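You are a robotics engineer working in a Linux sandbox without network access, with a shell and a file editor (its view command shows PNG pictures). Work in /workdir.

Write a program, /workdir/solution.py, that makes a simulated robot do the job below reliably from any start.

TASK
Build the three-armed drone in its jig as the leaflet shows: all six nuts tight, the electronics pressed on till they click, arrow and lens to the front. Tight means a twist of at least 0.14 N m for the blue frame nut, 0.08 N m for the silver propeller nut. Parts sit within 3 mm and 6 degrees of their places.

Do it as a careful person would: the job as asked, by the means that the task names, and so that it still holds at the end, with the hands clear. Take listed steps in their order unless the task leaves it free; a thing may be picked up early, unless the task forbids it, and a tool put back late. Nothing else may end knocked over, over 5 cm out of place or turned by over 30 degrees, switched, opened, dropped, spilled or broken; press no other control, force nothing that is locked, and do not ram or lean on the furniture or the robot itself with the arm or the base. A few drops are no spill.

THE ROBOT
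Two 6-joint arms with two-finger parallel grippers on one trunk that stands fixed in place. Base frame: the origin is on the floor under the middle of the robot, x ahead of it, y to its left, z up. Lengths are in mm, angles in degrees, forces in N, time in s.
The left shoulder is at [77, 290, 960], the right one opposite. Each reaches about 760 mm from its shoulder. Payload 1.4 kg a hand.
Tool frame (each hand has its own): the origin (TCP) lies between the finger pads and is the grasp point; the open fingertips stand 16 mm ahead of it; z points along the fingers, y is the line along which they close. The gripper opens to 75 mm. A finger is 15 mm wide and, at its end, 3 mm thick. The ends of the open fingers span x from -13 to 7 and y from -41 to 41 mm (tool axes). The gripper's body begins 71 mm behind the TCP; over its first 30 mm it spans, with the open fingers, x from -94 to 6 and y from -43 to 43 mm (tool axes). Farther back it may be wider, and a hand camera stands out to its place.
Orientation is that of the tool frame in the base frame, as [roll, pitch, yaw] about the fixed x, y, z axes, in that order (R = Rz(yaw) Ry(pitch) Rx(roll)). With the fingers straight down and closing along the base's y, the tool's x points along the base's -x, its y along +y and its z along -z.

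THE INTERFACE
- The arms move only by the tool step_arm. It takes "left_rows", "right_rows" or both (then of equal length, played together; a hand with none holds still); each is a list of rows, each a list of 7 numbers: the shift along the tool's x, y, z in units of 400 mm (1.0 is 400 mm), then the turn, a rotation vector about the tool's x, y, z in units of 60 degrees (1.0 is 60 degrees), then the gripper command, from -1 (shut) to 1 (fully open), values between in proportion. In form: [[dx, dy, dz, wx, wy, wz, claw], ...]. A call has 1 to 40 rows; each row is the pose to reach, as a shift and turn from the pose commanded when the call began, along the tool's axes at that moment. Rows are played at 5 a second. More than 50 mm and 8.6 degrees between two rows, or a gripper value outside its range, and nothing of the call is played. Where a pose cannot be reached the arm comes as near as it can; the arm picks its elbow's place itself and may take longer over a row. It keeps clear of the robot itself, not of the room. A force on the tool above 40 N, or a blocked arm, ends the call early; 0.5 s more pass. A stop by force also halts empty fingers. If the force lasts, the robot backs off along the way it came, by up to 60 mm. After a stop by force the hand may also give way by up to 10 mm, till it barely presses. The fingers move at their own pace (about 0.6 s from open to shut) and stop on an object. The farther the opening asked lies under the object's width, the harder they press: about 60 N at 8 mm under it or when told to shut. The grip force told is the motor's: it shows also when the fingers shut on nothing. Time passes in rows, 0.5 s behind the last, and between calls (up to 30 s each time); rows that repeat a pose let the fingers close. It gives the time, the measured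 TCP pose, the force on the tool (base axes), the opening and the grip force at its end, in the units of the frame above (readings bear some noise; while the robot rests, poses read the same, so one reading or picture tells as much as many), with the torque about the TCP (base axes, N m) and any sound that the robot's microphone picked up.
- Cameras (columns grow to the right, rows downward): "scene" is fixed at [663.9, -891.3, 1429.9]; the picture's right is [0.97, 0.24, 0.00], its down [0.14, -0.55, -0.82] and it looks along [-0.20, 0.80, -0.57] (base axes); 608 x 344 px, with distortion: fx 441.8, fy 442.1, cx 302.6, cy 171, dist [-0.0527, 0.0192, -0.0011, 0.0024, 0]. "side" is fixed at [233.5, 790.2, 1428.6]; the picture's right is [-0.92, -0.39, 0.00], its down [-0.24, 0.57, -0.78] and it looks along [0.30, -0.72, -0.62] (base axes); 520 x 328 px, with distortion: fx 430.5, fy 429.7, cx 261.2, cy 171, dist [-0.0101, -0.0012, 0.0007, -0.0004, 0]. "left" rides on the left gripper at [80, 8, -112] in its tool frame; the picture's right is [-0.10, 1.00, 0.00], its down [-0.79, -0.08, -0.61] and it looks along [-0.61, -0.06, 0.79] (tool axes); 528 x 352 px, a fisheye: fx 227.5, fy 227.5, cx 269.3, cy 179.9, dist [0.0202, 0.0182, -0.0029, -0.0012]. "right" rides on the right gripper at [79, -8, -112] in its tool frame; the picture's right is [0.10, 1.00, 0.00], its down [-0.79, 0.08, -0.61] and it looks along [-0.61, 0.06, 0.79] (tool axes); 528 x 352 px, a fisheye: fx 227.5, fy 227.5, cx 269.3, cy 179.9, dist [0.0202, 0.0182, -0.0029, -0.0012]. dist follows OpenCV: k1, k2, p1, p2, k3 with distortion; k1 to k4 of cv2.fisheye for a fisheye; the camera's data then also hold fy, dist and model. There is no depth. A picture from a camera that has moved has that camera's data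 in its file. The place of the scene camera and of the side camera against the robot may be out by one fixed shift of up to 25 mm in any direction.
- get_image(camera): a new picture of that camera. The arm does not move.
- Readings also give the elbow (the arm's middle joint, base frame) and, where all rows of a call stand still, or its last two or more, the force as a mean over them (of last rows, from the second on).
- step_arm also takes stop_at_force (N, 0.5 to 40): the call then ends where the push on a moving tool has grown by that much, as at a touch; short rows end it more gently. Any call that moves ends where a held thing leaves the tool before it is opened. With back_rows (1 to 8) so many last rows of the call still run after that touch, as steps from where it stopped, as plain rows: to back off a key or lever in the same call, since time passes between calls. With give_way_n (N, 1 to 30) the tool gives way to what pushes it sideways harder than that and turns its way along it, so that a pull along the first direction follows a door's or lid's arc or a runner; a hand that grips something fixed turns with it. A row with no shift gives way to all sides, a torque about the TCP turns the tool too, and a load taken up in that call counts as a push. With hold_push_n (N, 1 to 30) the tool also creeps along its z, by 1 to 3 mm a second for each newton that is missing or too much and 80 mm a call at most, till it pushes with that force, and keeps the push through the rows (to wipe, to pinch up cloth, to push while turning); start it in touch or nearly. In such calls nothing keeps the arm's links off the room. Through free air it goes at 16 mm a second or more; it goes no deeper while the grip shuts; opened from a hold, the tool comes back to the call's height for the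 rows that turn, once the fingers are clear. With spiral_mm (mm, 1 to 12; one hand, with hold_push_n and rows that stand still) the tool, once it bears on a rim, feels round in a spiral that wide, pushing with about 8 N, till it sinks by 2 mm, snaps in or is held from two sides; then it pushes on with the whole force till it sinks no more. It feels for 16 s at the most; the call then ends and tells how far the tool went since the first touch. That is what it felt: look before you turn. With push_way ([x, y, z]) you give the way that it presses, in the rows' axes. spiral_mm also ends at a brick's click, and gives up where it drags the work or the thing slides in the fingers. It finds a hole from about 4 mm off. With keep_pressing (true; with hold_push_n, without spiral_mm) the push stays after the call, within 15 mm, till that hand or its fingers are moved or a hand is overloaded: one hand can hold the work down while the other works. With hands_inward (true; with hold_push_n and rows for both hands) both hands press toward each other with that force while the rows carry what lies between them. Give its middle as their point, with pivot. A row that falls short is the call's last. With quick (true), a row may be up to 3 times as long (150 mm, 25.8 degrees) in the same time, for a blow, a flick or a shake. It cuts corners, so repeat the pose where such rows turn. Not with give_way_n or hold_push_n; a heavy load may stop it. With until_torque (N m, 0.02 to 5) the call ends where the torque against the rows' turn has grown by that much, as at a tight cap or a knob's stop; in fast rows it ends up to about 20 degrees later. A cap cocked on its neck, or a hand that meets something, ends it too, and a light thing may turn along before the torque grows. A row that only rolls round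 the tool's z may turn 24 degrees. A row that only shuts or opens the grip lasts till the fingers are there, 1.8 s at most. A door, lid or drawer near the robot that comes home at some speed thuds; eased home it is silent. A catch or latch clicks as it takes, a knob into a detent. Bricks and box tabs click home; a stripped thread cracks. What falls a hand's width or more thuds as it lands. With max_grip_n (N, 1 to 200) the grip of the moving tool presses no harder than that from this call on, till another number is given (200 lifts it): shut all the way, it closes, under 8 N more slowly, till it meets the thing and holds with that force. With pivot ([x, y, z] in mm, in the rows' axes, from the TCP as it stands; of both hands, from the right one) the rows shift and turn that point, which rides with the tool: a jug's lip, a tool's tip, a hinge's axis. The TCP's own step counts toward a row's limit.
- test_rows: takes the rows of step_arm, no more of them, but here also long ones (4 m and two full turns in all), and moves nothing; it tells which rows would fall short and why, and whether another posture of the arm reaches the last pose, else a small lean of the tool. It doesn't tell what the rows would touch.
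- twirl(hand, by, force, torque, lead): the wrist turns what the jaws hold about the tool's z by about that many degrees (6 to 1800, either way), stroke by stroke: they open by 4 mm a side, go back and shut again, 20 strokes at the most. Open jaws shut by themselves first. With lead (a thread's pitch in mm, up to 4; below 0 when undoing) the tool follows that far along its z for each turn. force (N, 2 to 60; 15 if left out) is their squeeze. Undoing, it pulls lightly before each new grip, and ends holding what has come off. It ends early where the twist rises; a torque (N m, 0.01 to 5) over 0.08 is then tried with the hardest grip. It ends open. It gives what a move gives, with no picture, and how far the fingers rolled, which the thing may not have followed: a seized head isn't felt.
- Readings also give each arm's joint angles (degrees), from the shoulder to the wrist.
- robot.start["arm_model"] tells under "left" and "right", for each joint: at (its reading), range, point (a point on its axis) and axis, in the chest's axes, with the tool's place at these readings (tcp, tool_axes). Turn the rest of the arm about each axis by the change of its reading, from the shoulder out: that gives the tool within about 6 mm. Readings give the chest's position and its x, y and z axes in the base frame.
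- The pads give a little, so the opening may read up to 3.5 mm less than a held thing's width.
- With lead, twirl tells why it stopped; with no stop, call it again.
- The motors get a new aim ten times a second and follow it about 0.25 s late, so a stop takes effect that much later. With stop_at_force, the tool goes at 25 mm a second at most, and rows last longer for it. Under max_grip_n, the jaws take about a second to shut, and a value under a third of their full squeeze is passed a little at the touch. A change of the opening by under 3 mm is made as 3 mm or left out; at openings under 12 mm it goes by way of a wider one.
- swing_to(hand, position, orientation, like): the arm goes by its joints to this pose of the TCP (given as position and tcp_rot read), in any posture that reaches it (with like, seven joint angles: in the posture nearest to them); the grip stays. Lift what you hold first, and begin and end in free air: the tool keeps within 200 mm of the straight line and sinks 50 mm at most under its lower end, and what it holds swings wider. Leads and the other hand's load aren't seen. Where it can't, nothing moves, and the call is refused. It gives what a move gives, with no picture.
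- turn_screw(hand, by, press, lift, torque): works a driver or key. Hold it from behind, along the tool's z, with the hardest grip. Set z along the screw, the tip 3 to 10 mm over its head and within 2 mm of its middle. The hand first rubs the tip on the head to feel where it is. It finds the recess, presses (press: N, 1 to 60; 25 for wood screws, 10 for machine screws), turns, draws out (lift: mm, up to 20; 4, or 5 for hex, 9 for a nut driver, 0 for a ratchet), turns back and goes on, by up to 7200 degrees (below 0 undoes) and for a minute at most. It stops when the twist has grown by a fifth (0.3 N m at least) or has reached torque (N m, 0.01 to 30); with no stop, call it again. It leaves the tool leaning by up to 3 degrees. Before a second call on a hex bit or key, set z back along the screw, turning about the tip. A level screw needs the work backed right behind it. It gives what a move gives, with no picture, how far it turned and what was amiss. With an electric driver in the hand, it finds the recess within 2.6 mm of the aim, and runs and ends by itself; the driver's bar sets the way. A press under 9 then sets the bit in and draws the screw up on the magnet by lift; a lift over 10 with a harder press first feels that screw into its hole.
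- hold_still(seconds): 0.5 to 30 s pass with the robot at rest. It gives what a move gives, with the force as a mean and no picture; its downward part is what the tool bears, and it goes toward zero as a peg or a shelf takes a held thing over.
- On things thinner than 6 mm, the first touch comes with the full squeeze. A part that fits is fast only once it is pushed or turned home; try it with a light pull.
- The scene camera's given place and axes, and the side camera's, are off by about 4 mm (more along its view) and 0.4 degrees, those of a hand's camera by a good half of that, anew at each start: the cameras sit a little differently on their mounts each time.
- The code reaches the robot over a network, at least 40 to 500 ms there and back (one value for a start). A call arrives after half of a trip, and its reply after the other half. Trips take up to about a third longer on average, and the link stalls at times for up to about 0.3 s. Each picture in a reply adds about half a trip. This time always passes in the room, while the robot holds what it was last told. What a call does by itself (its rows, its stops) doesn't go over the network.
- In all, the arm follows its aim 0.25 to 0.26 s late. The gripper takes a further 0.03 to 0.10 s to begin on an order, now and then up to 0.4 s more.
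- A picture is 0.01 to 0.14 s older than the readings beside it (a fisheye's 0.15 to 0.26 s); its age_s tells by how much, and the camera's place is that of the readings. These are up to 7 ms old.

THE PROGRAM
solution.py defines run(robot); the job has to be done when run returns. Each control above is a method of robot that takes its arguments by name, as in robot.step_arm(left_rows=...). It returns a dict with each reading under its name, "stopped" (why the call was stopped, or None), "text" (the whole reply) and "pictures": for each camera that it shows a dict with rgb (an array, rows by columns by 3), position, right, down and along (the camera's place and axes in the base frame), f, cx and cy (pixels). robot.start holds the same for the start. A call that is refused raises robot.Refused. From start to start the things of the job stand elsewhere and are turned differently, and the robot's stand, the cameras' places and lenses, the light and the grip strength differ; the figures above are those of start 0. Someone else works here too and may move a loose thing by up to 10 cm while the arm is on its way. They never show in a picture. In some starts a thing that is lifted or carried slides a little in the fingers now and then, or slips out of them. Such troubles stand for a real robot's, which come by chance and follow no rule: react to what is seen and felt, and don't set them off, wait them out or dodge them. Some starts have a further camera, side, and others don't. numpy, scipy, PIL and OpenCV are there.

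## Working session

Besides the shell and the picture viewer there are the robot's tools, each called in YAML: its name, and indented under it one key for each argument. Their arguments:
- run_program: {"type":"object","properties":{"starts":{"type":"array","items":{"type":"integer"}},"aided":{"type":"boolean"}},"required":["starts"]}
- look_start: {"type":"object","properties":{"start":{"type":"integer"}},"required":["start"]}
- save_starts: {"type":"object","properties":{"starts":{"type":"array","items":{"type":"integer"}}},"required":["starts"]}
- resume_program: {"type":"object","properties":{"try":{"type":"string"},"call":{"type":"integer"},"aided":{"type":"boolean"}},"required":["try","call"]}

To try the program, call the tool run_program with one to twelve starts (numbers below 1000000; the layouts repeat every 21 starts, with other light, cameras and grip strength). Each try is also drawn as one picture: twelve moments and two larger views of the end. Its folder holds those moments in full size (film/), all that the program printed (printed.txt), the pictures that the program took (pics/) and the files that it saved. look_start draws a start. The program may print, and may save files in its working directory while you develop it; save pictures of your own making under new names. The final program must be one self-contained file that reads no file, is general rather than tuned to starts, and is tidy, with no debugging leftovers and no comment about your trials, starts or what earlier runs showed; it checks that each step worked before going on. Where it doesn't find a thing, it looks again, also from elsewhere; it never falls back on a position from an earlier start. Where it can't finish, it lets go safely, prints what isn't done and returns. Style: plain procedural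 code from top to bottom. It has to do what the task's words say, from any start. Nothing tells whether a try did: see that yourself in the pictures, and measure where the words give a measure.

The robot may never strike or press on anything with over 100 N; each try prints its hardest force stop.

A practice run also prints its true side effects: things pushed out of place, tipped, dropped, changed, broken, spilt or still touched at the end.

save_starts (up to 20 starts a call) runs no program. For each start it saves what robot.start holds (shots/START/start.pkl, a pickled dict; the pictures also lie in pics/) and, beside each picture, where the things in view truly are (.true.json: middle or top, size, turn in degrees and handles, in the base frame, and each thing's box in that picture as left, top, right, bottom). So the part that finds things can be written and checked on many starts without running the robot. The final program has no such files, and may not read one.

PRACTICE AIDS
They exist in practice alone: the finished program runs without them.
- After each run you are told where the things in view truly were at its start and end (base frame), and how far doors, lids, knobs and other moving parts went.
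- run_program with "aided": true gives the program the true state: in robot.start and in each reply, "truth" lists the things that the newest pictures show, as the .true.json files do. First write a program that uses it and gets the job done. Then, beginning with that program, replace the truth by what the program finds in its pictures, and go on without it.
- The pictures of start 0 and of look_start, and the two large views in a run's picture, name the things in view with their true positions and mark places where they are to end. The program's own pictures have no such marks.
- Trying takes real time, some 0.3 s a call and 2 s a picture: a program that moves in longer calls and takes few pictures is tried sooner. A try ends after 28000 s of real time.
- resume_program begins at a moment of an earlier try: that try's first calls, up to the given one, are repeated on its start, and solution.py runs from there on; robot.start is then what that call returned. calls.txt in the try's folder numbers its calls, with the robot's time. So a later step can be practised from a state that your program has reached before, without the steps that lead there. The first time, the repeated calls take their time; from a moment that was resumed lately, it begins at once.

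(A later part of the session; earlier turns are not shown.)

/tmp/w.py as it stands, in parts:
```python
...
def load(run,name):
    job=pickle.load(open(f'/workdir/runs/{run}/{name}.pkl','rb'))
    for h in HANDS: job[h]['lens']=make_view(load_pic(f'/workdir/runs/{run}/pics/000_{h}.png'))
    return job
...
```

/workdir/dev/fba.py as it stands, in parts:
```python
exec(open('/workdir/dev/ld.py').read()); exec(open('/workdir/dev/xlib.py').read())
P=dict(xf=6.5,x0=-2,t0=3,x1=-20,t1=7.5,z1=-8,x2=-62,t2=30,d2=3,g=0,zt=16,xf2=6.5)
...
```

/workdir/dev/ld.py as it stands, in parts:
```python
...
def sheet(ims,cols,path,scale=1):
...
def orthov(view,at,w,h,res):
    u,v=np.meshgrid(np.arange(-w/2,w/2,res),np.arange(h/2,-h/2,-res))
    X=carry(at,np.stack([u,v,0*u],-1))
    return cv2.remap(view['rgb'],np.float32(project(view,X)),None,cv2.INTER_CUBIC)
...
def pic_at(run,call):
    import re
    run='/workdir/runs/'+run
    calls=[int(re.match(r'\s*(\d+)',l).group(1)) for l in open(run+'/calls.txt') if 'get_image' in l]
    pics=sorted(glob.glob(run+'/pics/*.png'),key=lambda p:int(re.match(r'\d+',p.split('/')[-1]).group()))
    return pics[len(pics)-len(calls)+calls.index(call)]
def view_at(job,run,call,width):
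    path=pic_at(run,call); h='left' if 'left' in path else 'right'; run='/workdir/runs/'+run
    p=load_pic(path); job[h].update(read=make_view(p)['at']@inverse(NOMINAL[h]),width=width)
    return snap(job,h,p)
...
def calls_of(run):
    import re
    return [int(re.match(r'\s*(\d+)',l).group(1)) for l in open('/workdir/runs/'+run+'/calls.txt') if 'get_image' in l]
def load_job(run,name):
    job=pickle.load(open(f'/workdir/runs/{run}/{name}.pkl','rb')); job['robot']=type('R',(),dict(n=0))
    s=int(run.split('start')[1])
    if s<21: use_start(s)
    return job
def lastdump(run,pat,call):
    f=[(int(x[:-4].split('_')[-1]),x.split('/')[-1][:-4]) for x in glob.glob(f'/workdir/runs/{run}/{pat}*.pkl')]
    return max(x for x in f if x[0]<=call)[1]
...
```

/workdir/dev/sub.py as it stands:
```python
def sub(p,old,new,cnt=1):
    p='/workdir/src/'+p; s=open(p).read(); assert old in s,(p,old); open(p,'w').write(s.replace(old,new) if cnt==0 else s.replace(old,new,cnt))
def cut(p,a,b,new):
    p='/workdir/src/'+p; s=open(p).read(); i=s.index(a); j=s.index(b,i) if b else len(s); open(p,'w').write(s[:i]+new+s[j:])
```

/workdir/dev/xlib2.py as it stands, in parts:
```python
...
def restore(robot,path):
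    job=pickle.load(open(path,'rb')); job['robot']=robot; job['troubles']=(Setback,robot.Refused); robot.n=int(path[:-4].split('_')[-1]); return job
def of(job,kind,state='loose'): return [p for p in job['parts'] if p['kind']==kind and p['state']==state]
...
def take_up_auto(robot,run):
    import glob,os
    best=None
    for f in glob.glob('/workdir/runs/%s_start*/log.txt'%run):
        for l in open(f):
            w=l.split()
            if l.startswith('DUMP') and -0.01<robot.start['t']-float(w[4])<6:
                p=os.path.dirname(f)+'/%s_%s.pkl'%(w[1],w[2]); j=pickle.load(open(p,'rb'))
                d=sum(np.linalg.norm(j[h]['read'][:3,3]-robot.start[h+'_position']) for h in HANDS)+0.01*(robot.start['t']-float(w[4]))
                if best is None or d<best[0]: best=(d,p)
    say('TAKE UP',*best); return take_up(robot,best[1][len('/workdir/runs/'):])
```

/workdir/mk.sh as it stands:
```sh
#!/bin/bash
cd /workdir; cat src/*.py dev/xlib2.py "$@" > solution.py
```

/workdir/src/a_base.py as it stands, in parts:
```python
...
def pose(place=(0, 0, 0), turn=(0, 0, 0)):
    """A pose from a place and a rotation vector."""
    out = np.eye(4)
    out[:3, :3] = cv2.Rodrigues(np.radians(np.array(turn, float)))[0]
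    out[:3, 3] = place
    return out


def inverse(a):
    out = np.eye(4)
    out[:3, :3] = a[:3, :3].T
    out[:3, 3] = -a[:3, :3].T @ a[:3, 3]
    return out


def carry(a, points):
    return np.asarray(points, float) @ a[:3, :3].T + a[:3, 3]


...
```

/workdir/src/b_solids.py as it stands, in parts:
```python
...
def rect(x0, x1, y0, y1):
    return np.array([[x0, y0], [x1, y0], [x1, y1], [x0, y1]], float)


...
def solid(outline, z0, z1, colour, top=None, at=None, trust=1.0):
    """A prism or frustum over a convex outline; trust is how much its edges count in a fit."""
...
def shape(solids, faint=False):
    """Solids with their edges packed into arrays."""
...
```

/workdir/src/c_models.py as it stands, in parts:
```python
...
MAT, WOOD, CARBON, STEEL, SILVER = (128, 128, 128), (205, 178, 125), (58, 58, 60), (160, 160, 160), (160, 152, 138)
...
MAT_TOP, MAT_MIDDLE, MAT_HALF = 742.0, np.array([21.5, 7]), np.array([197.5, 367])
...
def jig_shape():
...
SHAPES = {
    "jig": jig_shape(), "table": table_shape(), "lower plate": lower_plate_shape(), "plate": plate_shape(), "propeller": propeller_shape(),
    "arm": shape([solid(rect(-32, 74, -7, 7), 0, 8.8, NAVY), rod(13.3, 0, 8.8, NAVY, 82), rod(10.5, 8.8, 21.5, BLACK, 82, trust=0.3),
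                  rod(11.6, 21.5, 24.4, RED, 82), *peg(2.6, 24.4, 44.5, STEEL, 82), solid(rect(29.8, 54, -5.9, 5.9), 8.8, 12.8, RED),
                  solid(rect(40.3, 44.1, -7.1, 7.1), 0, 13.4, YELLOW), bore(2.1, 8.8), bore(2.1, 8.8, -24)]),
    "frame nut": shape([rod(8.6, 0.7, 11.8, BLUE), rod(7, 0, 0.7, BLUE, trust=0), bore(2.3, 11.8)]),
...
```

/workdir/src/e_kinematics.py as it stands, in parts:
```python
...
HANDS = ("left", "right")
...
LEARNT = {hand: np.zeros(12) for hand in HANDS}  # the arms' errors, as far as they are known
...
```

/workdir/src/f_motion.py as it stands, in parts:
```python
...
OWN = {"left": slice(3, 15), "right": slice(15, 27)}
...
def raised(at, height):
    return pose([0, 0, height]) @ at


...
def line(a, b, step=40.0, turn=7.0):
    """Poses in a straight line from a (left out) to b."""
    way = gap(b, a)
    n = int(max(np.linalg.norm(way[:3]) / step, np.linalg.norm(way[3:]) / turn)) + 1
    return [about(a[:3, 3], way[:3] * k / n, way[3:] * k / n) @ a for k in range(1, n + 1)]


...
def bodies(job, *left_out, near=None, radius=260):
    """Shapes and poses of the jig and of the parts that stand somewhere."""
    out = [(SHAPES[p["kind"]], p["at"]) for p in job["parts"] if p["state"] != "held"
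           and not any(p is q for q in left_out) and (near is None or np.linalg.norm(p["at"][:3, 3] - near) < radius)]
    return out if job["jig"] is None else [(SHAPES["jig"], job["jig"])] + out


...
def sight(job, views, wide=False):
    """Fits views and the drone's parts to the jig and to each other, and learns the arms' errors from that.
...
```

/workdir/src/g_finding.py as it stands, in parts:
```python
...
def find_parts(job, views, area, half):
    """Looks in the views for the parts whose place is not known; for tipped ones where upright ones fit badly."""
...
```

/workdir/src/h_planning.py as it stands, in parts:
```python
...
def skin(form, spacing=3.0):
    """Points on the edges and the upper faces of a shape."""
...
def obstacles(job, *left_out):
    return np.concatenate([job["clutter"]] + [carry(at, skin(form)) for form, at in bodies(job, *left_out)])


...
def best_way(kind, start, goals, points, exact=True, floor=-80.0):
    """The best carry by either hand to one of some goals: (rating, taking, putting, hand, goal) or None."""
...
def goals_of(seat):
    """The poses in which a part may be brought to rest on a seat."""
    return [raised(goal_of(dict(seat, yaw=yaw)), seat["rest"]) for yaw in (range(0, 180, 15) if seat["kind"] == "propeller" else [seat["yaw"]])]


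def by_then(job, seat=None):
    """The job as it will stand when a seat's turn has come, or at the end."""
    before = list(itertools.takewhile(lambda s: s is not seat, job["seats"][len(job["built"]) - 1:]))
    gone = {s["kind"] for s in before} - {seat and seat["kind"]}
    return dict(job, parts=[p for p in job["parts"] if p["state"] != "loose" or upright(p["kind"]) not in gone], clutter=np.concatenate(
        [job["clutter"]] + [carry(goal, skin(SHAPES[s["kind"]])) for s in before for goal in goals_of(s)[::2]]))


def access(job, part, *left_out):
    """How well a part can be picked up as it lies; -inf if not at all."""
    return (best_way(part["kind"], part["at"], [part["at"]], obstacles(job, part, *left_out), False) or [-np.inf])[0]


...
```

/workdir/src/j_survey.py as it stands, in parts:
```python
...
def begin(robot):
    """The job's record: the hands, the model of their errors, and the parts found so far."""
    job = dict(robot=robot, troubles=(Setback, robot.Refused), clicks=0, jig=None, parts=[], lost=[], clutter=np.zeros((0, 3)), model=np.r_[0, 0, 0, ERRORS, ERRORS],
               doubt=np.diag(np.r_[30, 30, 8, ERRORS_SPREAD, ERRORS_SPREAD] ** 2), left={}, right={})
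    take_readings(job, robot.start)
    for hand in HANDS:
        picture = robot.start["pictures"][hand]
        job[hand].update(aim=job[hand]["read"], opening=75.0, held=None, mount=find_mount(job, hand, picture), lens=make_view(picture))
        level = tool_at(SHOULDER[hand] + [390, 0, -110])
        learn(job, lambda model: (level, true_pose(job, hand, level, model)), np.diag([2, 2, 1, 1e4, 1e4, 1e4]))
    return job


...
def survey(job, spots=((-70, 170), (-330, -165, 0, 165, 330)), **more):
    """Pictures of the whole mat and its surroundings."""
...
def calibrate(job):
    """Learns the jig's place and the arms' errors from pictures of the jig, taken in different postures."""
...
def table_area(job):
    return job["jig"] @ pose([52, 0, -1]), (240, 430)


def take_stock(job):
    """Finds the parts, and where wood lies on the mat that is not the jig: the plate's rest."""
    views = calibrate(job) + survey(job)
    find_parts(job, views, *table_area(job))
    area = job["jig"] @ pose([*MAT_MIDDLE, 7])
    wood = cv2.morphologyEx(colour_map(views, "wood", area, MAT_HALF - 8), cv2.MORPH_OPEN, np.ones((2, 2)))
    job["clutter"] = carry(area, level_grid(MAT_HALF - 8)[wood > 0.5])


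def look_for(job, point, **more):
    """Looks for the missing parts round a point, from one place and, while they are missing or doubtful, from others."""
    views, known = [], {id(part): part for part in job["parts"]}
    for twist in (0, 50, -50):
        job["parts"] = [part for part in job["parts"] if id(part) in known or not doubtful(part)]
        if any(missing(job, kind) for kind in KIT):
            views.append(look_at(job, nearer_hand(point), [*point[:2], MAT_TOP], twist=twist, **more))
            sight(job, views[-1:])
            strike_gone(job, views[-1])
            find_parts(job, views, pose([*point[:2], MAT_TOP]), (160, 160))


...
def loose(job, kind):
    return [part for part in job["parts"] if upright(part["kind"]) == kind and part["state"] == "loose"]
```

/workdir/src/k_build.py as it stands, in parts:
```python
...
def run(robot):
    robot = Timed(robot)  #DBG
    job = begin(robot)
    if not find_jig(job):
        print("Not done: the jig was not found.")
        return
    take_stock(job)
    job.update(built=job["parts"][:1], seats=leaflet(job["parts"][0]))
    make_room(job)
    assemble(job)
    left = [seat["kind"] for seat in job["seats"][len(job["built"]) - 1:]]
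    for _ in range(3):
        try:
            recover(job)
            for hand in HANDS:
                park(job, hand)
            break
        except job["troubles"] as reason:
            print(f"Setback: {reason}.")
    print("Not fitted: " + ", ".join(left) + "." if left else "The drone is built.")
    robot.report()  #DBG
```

View /tmp/pv.png

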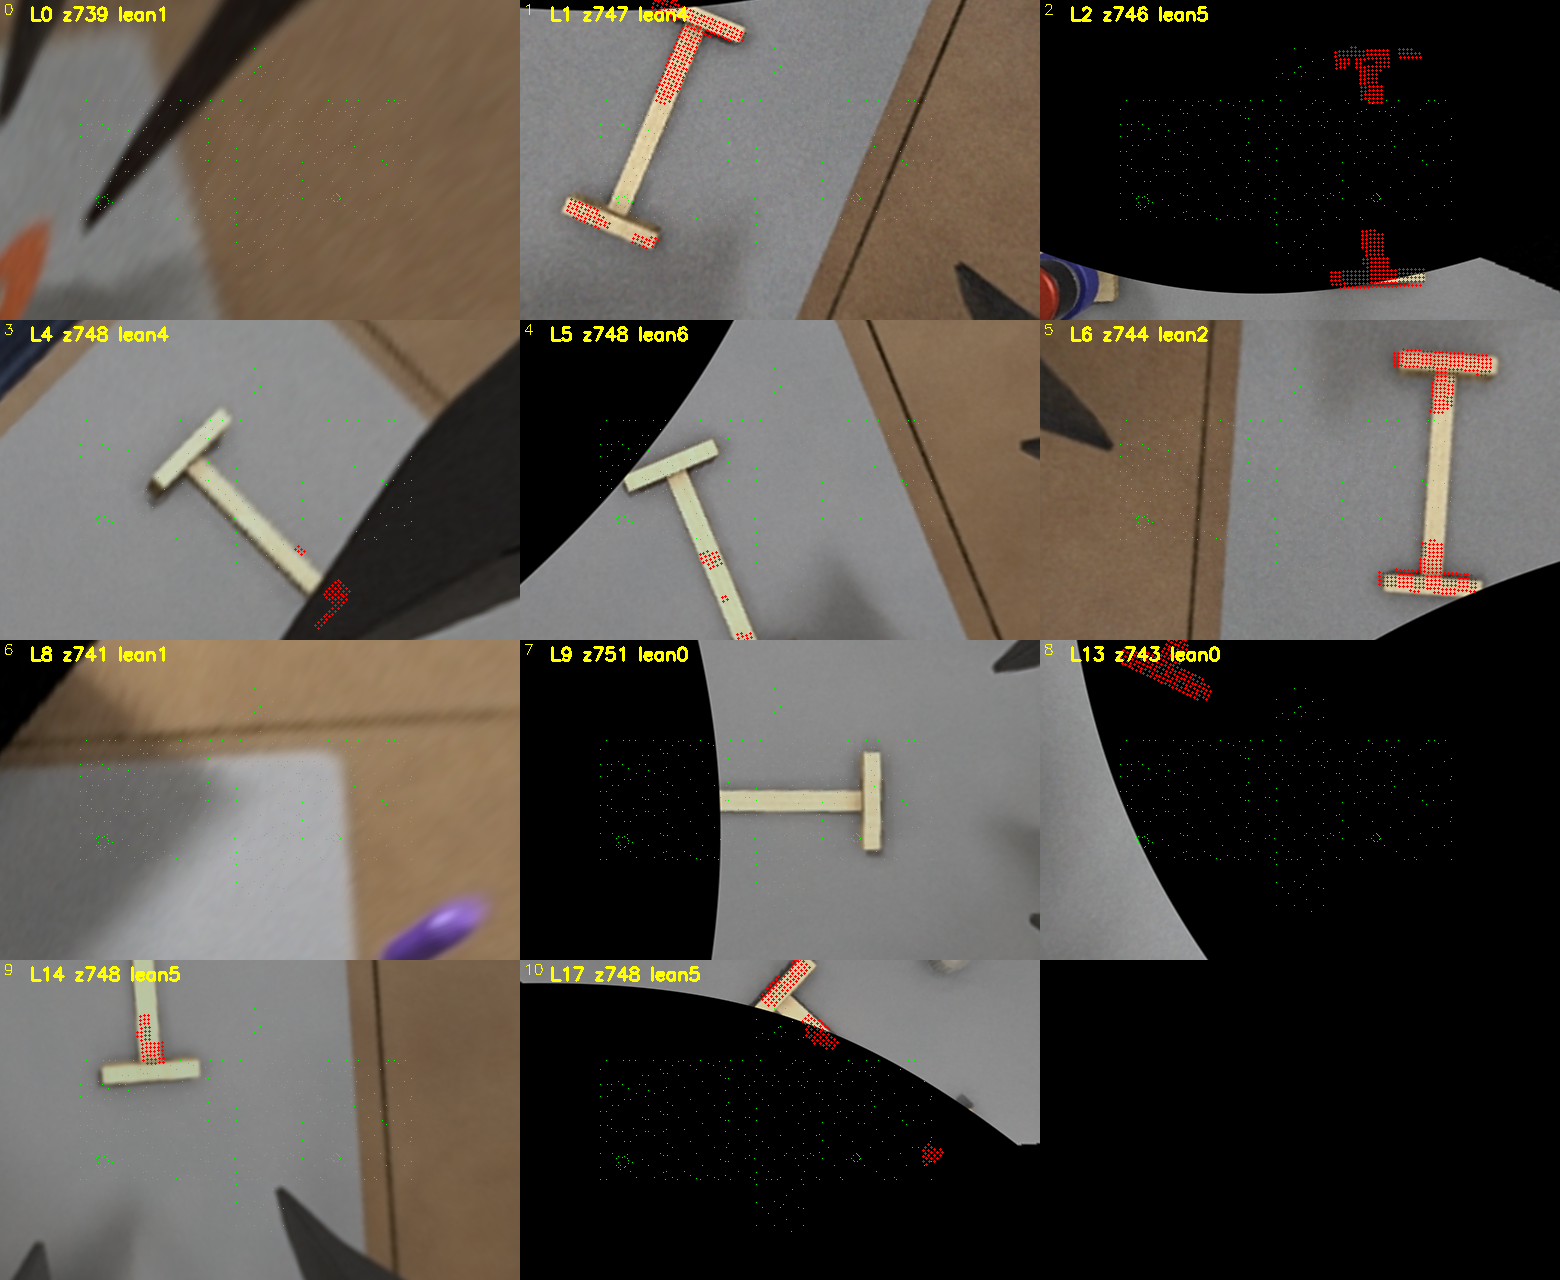

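```bash
cd /workdir && cat > /tmp/d5.py <<'EOF'
exec(open('/workdir/dev/ld.py').read())
import re
def say(*a): pass
print(MAT_MIDDLE,MAT_HALF)
ims=[]
for s in (0,1,2,4,5,6,8,9,13,14,17):
    run=f'039_start{s}'; job=load_job(run,lastdump(run,'seat0',9999)); C=calls_of(run)
    q=carry(inverse(job['jig']),job['clutter']); print(s,len(q),len(q) and (q.min(0).round(),q.max(0).round()))
    side=np.sign(np.median(q[:,1])) if len(q) else 1
    P=job['jig']@pose([0,side*260,-1])
    n=int(lastdump(run,'seat4',9999).split('_')[1])
    job=load_job(run,lastdump(run,'seat4',9999)); best=None
    for c in [c for c in C if c>n][:400]:
        p=json.load(open(pic_at(run,c)[:-4]+'.json')); to=P[:3,3]-p['position']; d=np.linalg.norm(to); a=np.degrees(np.arccos(to@p['along']/d))
        sc=d+12*max(a-15,0)-300*(-to[2]/d)+200*(to@p['down']>0)
        if best is None or sc<best[0]: best=(sc,c)
    v=view_at(job,run,best[1],75); sight(job,[v])
    im=np.clip(orthov(v,raised(P,8),200,160,0.5),0,255).astype(np.uint8).copy()
    for q in carry(inverse(P),job['clutter']):
        cv2.circle(im,(int(200+2*q[0]),int(160-2*q[1])),0,(255,0,0),-1)
    for x in range(-100,100,20): cv2.line(im,(200+2*x,150),(200+2*x,170),(0,255,0),1)
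    for x in range(-80,80,20): cv2.line(im,(190,160+2*x),(210,160+2*x),(0,255,0),1)
    cv2.putText(im,f'L{s} side {side}',(30,20),0,0.6,(255,255,0),2); ims.append(im)
sheet(ims,4,'/tmp/pv.png')
EOF
python /tmp/d5.py; sed -n 1,45p src/c_models.py
```

```text
[21.5  7. ] [197.5 367. ]
0 119 (array([-94., 244.,   7.]), array([ 16., 278.,   7.]))
1 299 (array([-104.,  244.,    7.]), array([ 16., 292.,   7.]))
2 305 (array([-104.,  244.,    7.]), array([ 16., 292.,   7.]))
4 64 (array([-168.,  248.,    7.]), array([  8., 366.,   7.]))
5 131 (array([-54., 244.,   7.]), array([ 16., 286.,   7.]))
6 363 (array([-104.,  244.,    7.]), array([ 16., 292.,   7.]))
8 95 (array([-18., 244.,   7.]), array([ 16., 286.,   7.]))
9 0 0
13 382 (array([-104.,  244.,    7.]), array([ 16., 292.,   7.]))
14 91 (array([-94., 260.,   7.]), array([  6., 272.,   7.]))
17 140 (array([-104.,  244.,    7.]), array([ 16., 276.,   7.]))
# ---------------------------------------------------------------- the kit (drone axes: x to the tail, z up)

MAT, WOOD, CARBON, STEEL, SILVER = (128, 128, 128), (205, 178, 125), (58, 58, 60), (160, 160, 160), (160, 152, 138)
BLUE, NAVY, RED, YELLOW, WHITE = (35, 95, 180), (45, 42, 110), (195, 40, 35), (215, 180, 30), (215, 215, 215)
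GREEN, PURPLE, BRASS, BLACK, ORANGE = (35, 125, 60), (120, 70, 180), (160, 110, 35), (25, 25, 27), (230, 105, 35)
MAT_TOP, MAT_MIDDLE, MAT_HALF = 742.0, np.array([21.5, 7]), np.array([197.5, 367])
SYMMETRY = {"frame nut": 24, "battery": 2, "receiver": 2, "antenna": 24, "GPS": 24, "propeller": 2, "propeller nut": 24}
KIT = {"arm": 3, "plate": 1, "propeller": 3, "battery": 1, "controller": 1, "camera": 1, "frame nut": 3, "receiver": 1,
       "antenna": 1, "GPS": 1, "propeller nut": 3}
LONG = ("arm", "plate", "propeller")
STUDS = [(0, 44), (0, -44), (64, 0)]
PINS = [(0, 20), (0, -20), (40, 0)]
POCKETS = {"camera": (-76, 6, 8, 9.5), "battery": (-42, 0, 14, 27), "controller": (2, 0, 17, 17),
           "receiver": (38, 15, 7, 9)}


def chamfered(x0, x1, y, c):
    return np.array([[x0 + c, -y], [x1 - c, -y], [x1, c - y], [x1, y - c], [x1 - c, y], [x0 + c, y], [x0, y - c], [x0, c - y]])


def peg(radius, z0, z1, colour, x=0.0, y=0.0, trust=0.5):
    return [rod(radius, z0, z1 - 2, colour, x, y, trust=trust), rod(radius, z1 - 2, z1, colour, x, y, radius / 2, trust=0)]


def bore(radius, z, x=0.0, y=0.0, trust=1.0):
    return rod(radius, z - 1, z + 0.05, (14, 14, 20), x, y, trust=trust)


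def jig_shape():
    solids = [solid(rect(-64.2, 64.2, -36.3, 36.3), -0.5, 5, WOOD), solid(rect(-18.3, 18.3, -135.2, 135.2), -0.5, 5, WOOD),
              solid(rect(60, 155.2, -18.3, 18.3), -0.5, 5, WOOD)]
    solids += [solid(rect(x - 10, x + 10, y - 10, y + 10), 5, 30, WOOD) for x, y in ((0, 118), (0, -118), (138.2, 0))]
    solids += [solid(rect(x - 8.2, x + 8.2, y - 8.2, y + 8.2), 5, 27.5, (135, 135, 130), trust=0.3)
               for x in (-50, 50) for y in (-22, 22)]
    return shape(solids)


def table_shape():
    """The table top as it shows round the mat."""
    (x0, y0), (x1, y1) = MAT_MIDDLE - MAT_HALF, MAT_MIDDLE + MAT_HALF
    return shape([solid(side, -4, -3, (106, 84, 62), trust=0) for side in (
        rect(x0 - 90, x0, y0, y1), rect(x1, x1 + 90, y0, y1), rect(x0 - 90, x1 + 90, y0 - 90, y0), rect(x0 - 90, x1 + 90, y1, y1 + 90))])


def lower_plate_shape():
```

View /tmp/pv.png

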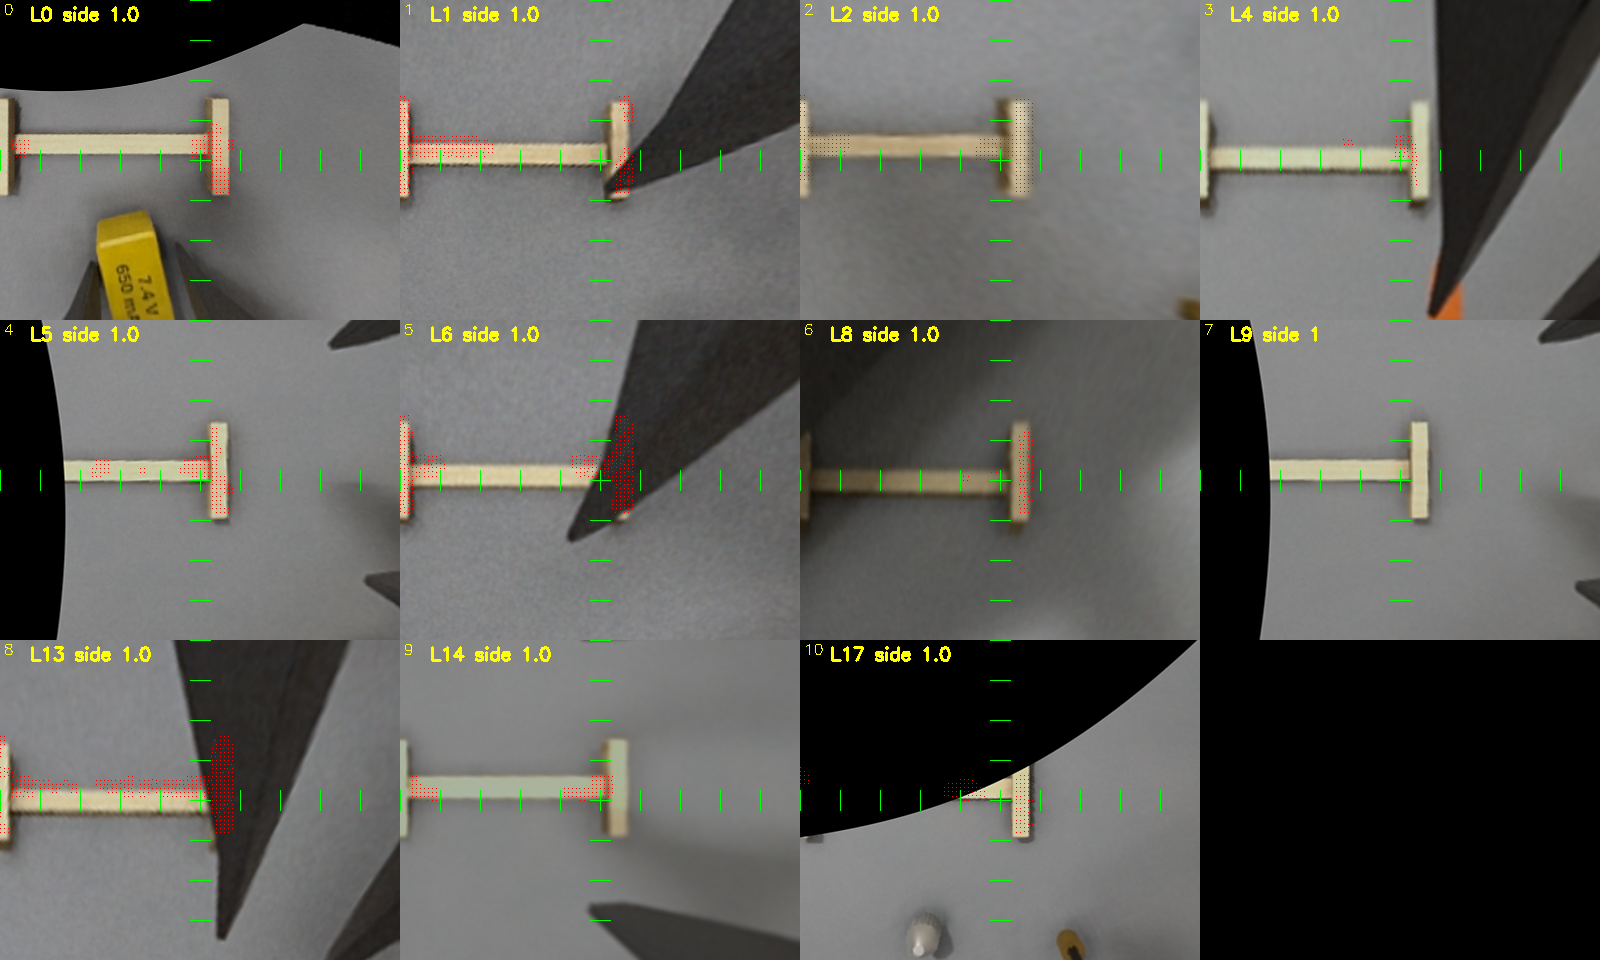

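```bash
cd /workdir && grep -n '"jig":' src/c_models.py | cut -c1-200; cat > /tmp/e9.py <<'EOF'
exec(open('/workdir/dev/sub.py').read())
sub('c_models.py','def table_shape():','''def rest_shape():
    """The wooden rest for the upper plate, which is fixed to the mat beside the jig."""
    return shape([solid(rect(x0, x1, 266 - y, 266 + y), -0.5, top, WOOD, trust=0)
                  for x0, x1, y, top in ((-104, -96, 24, 8), (-96, 6, 5, 4), (6, 14, 24, 8))])


def table_shape():''')
sub('c_models.py','"jig": jig_shape(),','"jig": jig_shape(), "rest": rest_shape(),')
sub('f_motion.py','''else [(SHAPES["jig"], job["jig"])] + out''','''else [(SHAPES["jig"], job["jig"]), (SHAPES["rest"], job["jig"])] + out''')
sub('f_motion.py','Shapes and poses of the jig and of the parts','Shapes and poses of the fixtures and of the parts')
cut('j_survey.py','def take_stock(','def look_for(','')
sub('k_build.py','''    take_stock(job)
''','''    find_parts(job, calibrate(job) + survey(job), *table_area(job))
''')
sub('j_survey.py','clutter=np.zeros((0, 3))','to_come=[]')
sub('h_planning.py','np.concatenate([job["clutter"]] + [carry(at, skin(form)) for form, at in bodies(job, *left_out)])','np.concatenate([carry(at, skin(form)) for form, at in bodies(job, *left_out) + job["to_come"]])')
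sub('h_planning.py','''not in gone], clutter=np.concatenate(
        [job["clutter"]] + [carry(goal, skin(SHAPES[s["kind"]])) for s in before for goal in goals_of(s)[::2]]))''','''not in gone],
                to_come=[(SHAPES[s["kind"]], goal) for s in before for goal in goals_of(s)[::2]])''')
EOF
python /tmp/e9.py; sed -i 's/take_stock(job)/find_parts(job, calibrate(job) + survey(job), *table_area(job))/' dev/xlib2.py; sed -i "s/job\['troubles'\]=(Setback,robot.Refused);/job['troubles']=(Setback,robot.Refused); job.setdefault('to_come',[]);/" dev/xlib2.py;  sed -i "s/job\['robot'\]=type('R',(),dict(n=0))/job['robot']=type('R',(),dict(n=0)); job.setdefault('to_come',[])/" dev/ld.py; grep -n clutter src/*.py dev/lay.py | cut -c1-150; python dev/lint.py; cat > /tmp/d5.py <<'EOF'
exec(open('/workdir/dev/ld.py').read())
import time
for s in (0,1,2,4,5,6,8,9,13,14,17,18):
    job=load_job(f'039_start{s}',lastdump(f'039_start{s}','seat0',9999)); LEARNT.update({h:job['model'][OWN[h]] for h in HANDS})
    p=loose(job,'plate')[0]; w=best_way('plate',p['at'],goals_of(job['seats'][3]),obstacles(by_then(job,job['seats'][3]),p))
    print(s,round(access(job,p),1),w and (round(w[0],1),w[3],w[1]['name']),[l.strip() for l in open(f'/workdir/runs/039_start{s}/log.txt') if l.startswith('PLAN plate')][:1])
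EOF
python /tmp/d5.py
```

```text
72:    "jig": jig_shape(), "table": table_shape(), "lower plate": lower_plate_shape(), "plate": plate_shape(), "propeller": propeller_shape(),
dev/lay.py:6:        parts,jig=pickle.load(open(f'/tmp/found{s}.pkl','rb')); job=dict(clutter=np.zeros((0,3)),lost=[]); set_jig(job,jig)
unused: ['go_on', 'json', 'of', 'resume', 'run', 'take_up_auto', 'tipped_shape', 'tr', 'truth_parts']
0 -0.2 (np.float64(-0.2), 'left', (0, 0, 40, 5.5)) ['PLAN plate left -0.2 True (0, 0, 40, 5.5) [476.14  24.07]']
1 5.4 (np.float64(2.3), 'left', (1, 0, 10, 7.5)) ['PLAN plate left 2.28 True (1, 0, 10, 7.5) [476.32  23.77]']
2 1.9 (np.float64(0.3), 'left', (1, 0, 10, 4)) ['PLAN plate left 0.26 True (1, 0, 10, 4) [476.73  24.43]']
4 5.4 (np.float64(3.4), 'left', (0, 0, 20, 7.5)) ['PLAN plate left 3.34 True (0, 0, 20, 7.5) [475.44 -76.37]']
5 0.4 (np.float64(0.4), 'left', (3, 0, 10, 7.5)) ['PLAN plate left 0.4 True (3, 0, 10, 7.5) [476.18  24.29]']
6 3.4 (np.float64(0.0), 'left', (1, 0, 10, 4)) ['PLAN plate left -0.09 True (1, 0, 10, 4) [475.5   23.61]']
8 -1.5 (np.float64(-1.7), 'left', (0, 0, -10, 4)) ['PLAN plate left 2.78 True (1, 0, 0, 5.5) [390.46  70.18]']
9 5.4 (np.float64(5.0), 'left', (0, 0, 10, 7.5)) ['PLAN plate left 4.85 True (0, 0, 10, 7.5) [475.8  -25.09]']
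13 1.9 None ['PLAN plate left -2.0 False (0, 180, 0, 4) [600.61 209.54]']
14 1.4 (np.float64(1.9), 'left', (0, 0, 10, 4)) ['PLAN plate left 5.4 True (1, 0, 10, 7.5) [477.29  23.98]']
17 3.4 None ['PLAN plate left -2.48 False (1, 180, 34, 2.5) [ 405.81 -119.36]']
18 4.2 (np.float64(-17.3), 'left', (3, 180, -30, 5.5)) []
```

```bash
cd /workdir && cat > dev/x45.py <<'EOF'

_run=run
def run(robot):
    try: _run(robot)
    except Exception: say(__import__('traceback').format_exc())
EOF
./mk.sh dev/x45.py; rm -rf bak/src_045; cp -r src bak/src_045; python -c "import ast;ast.parse(open('solution.py').read())"
```

```text
(no output)
```

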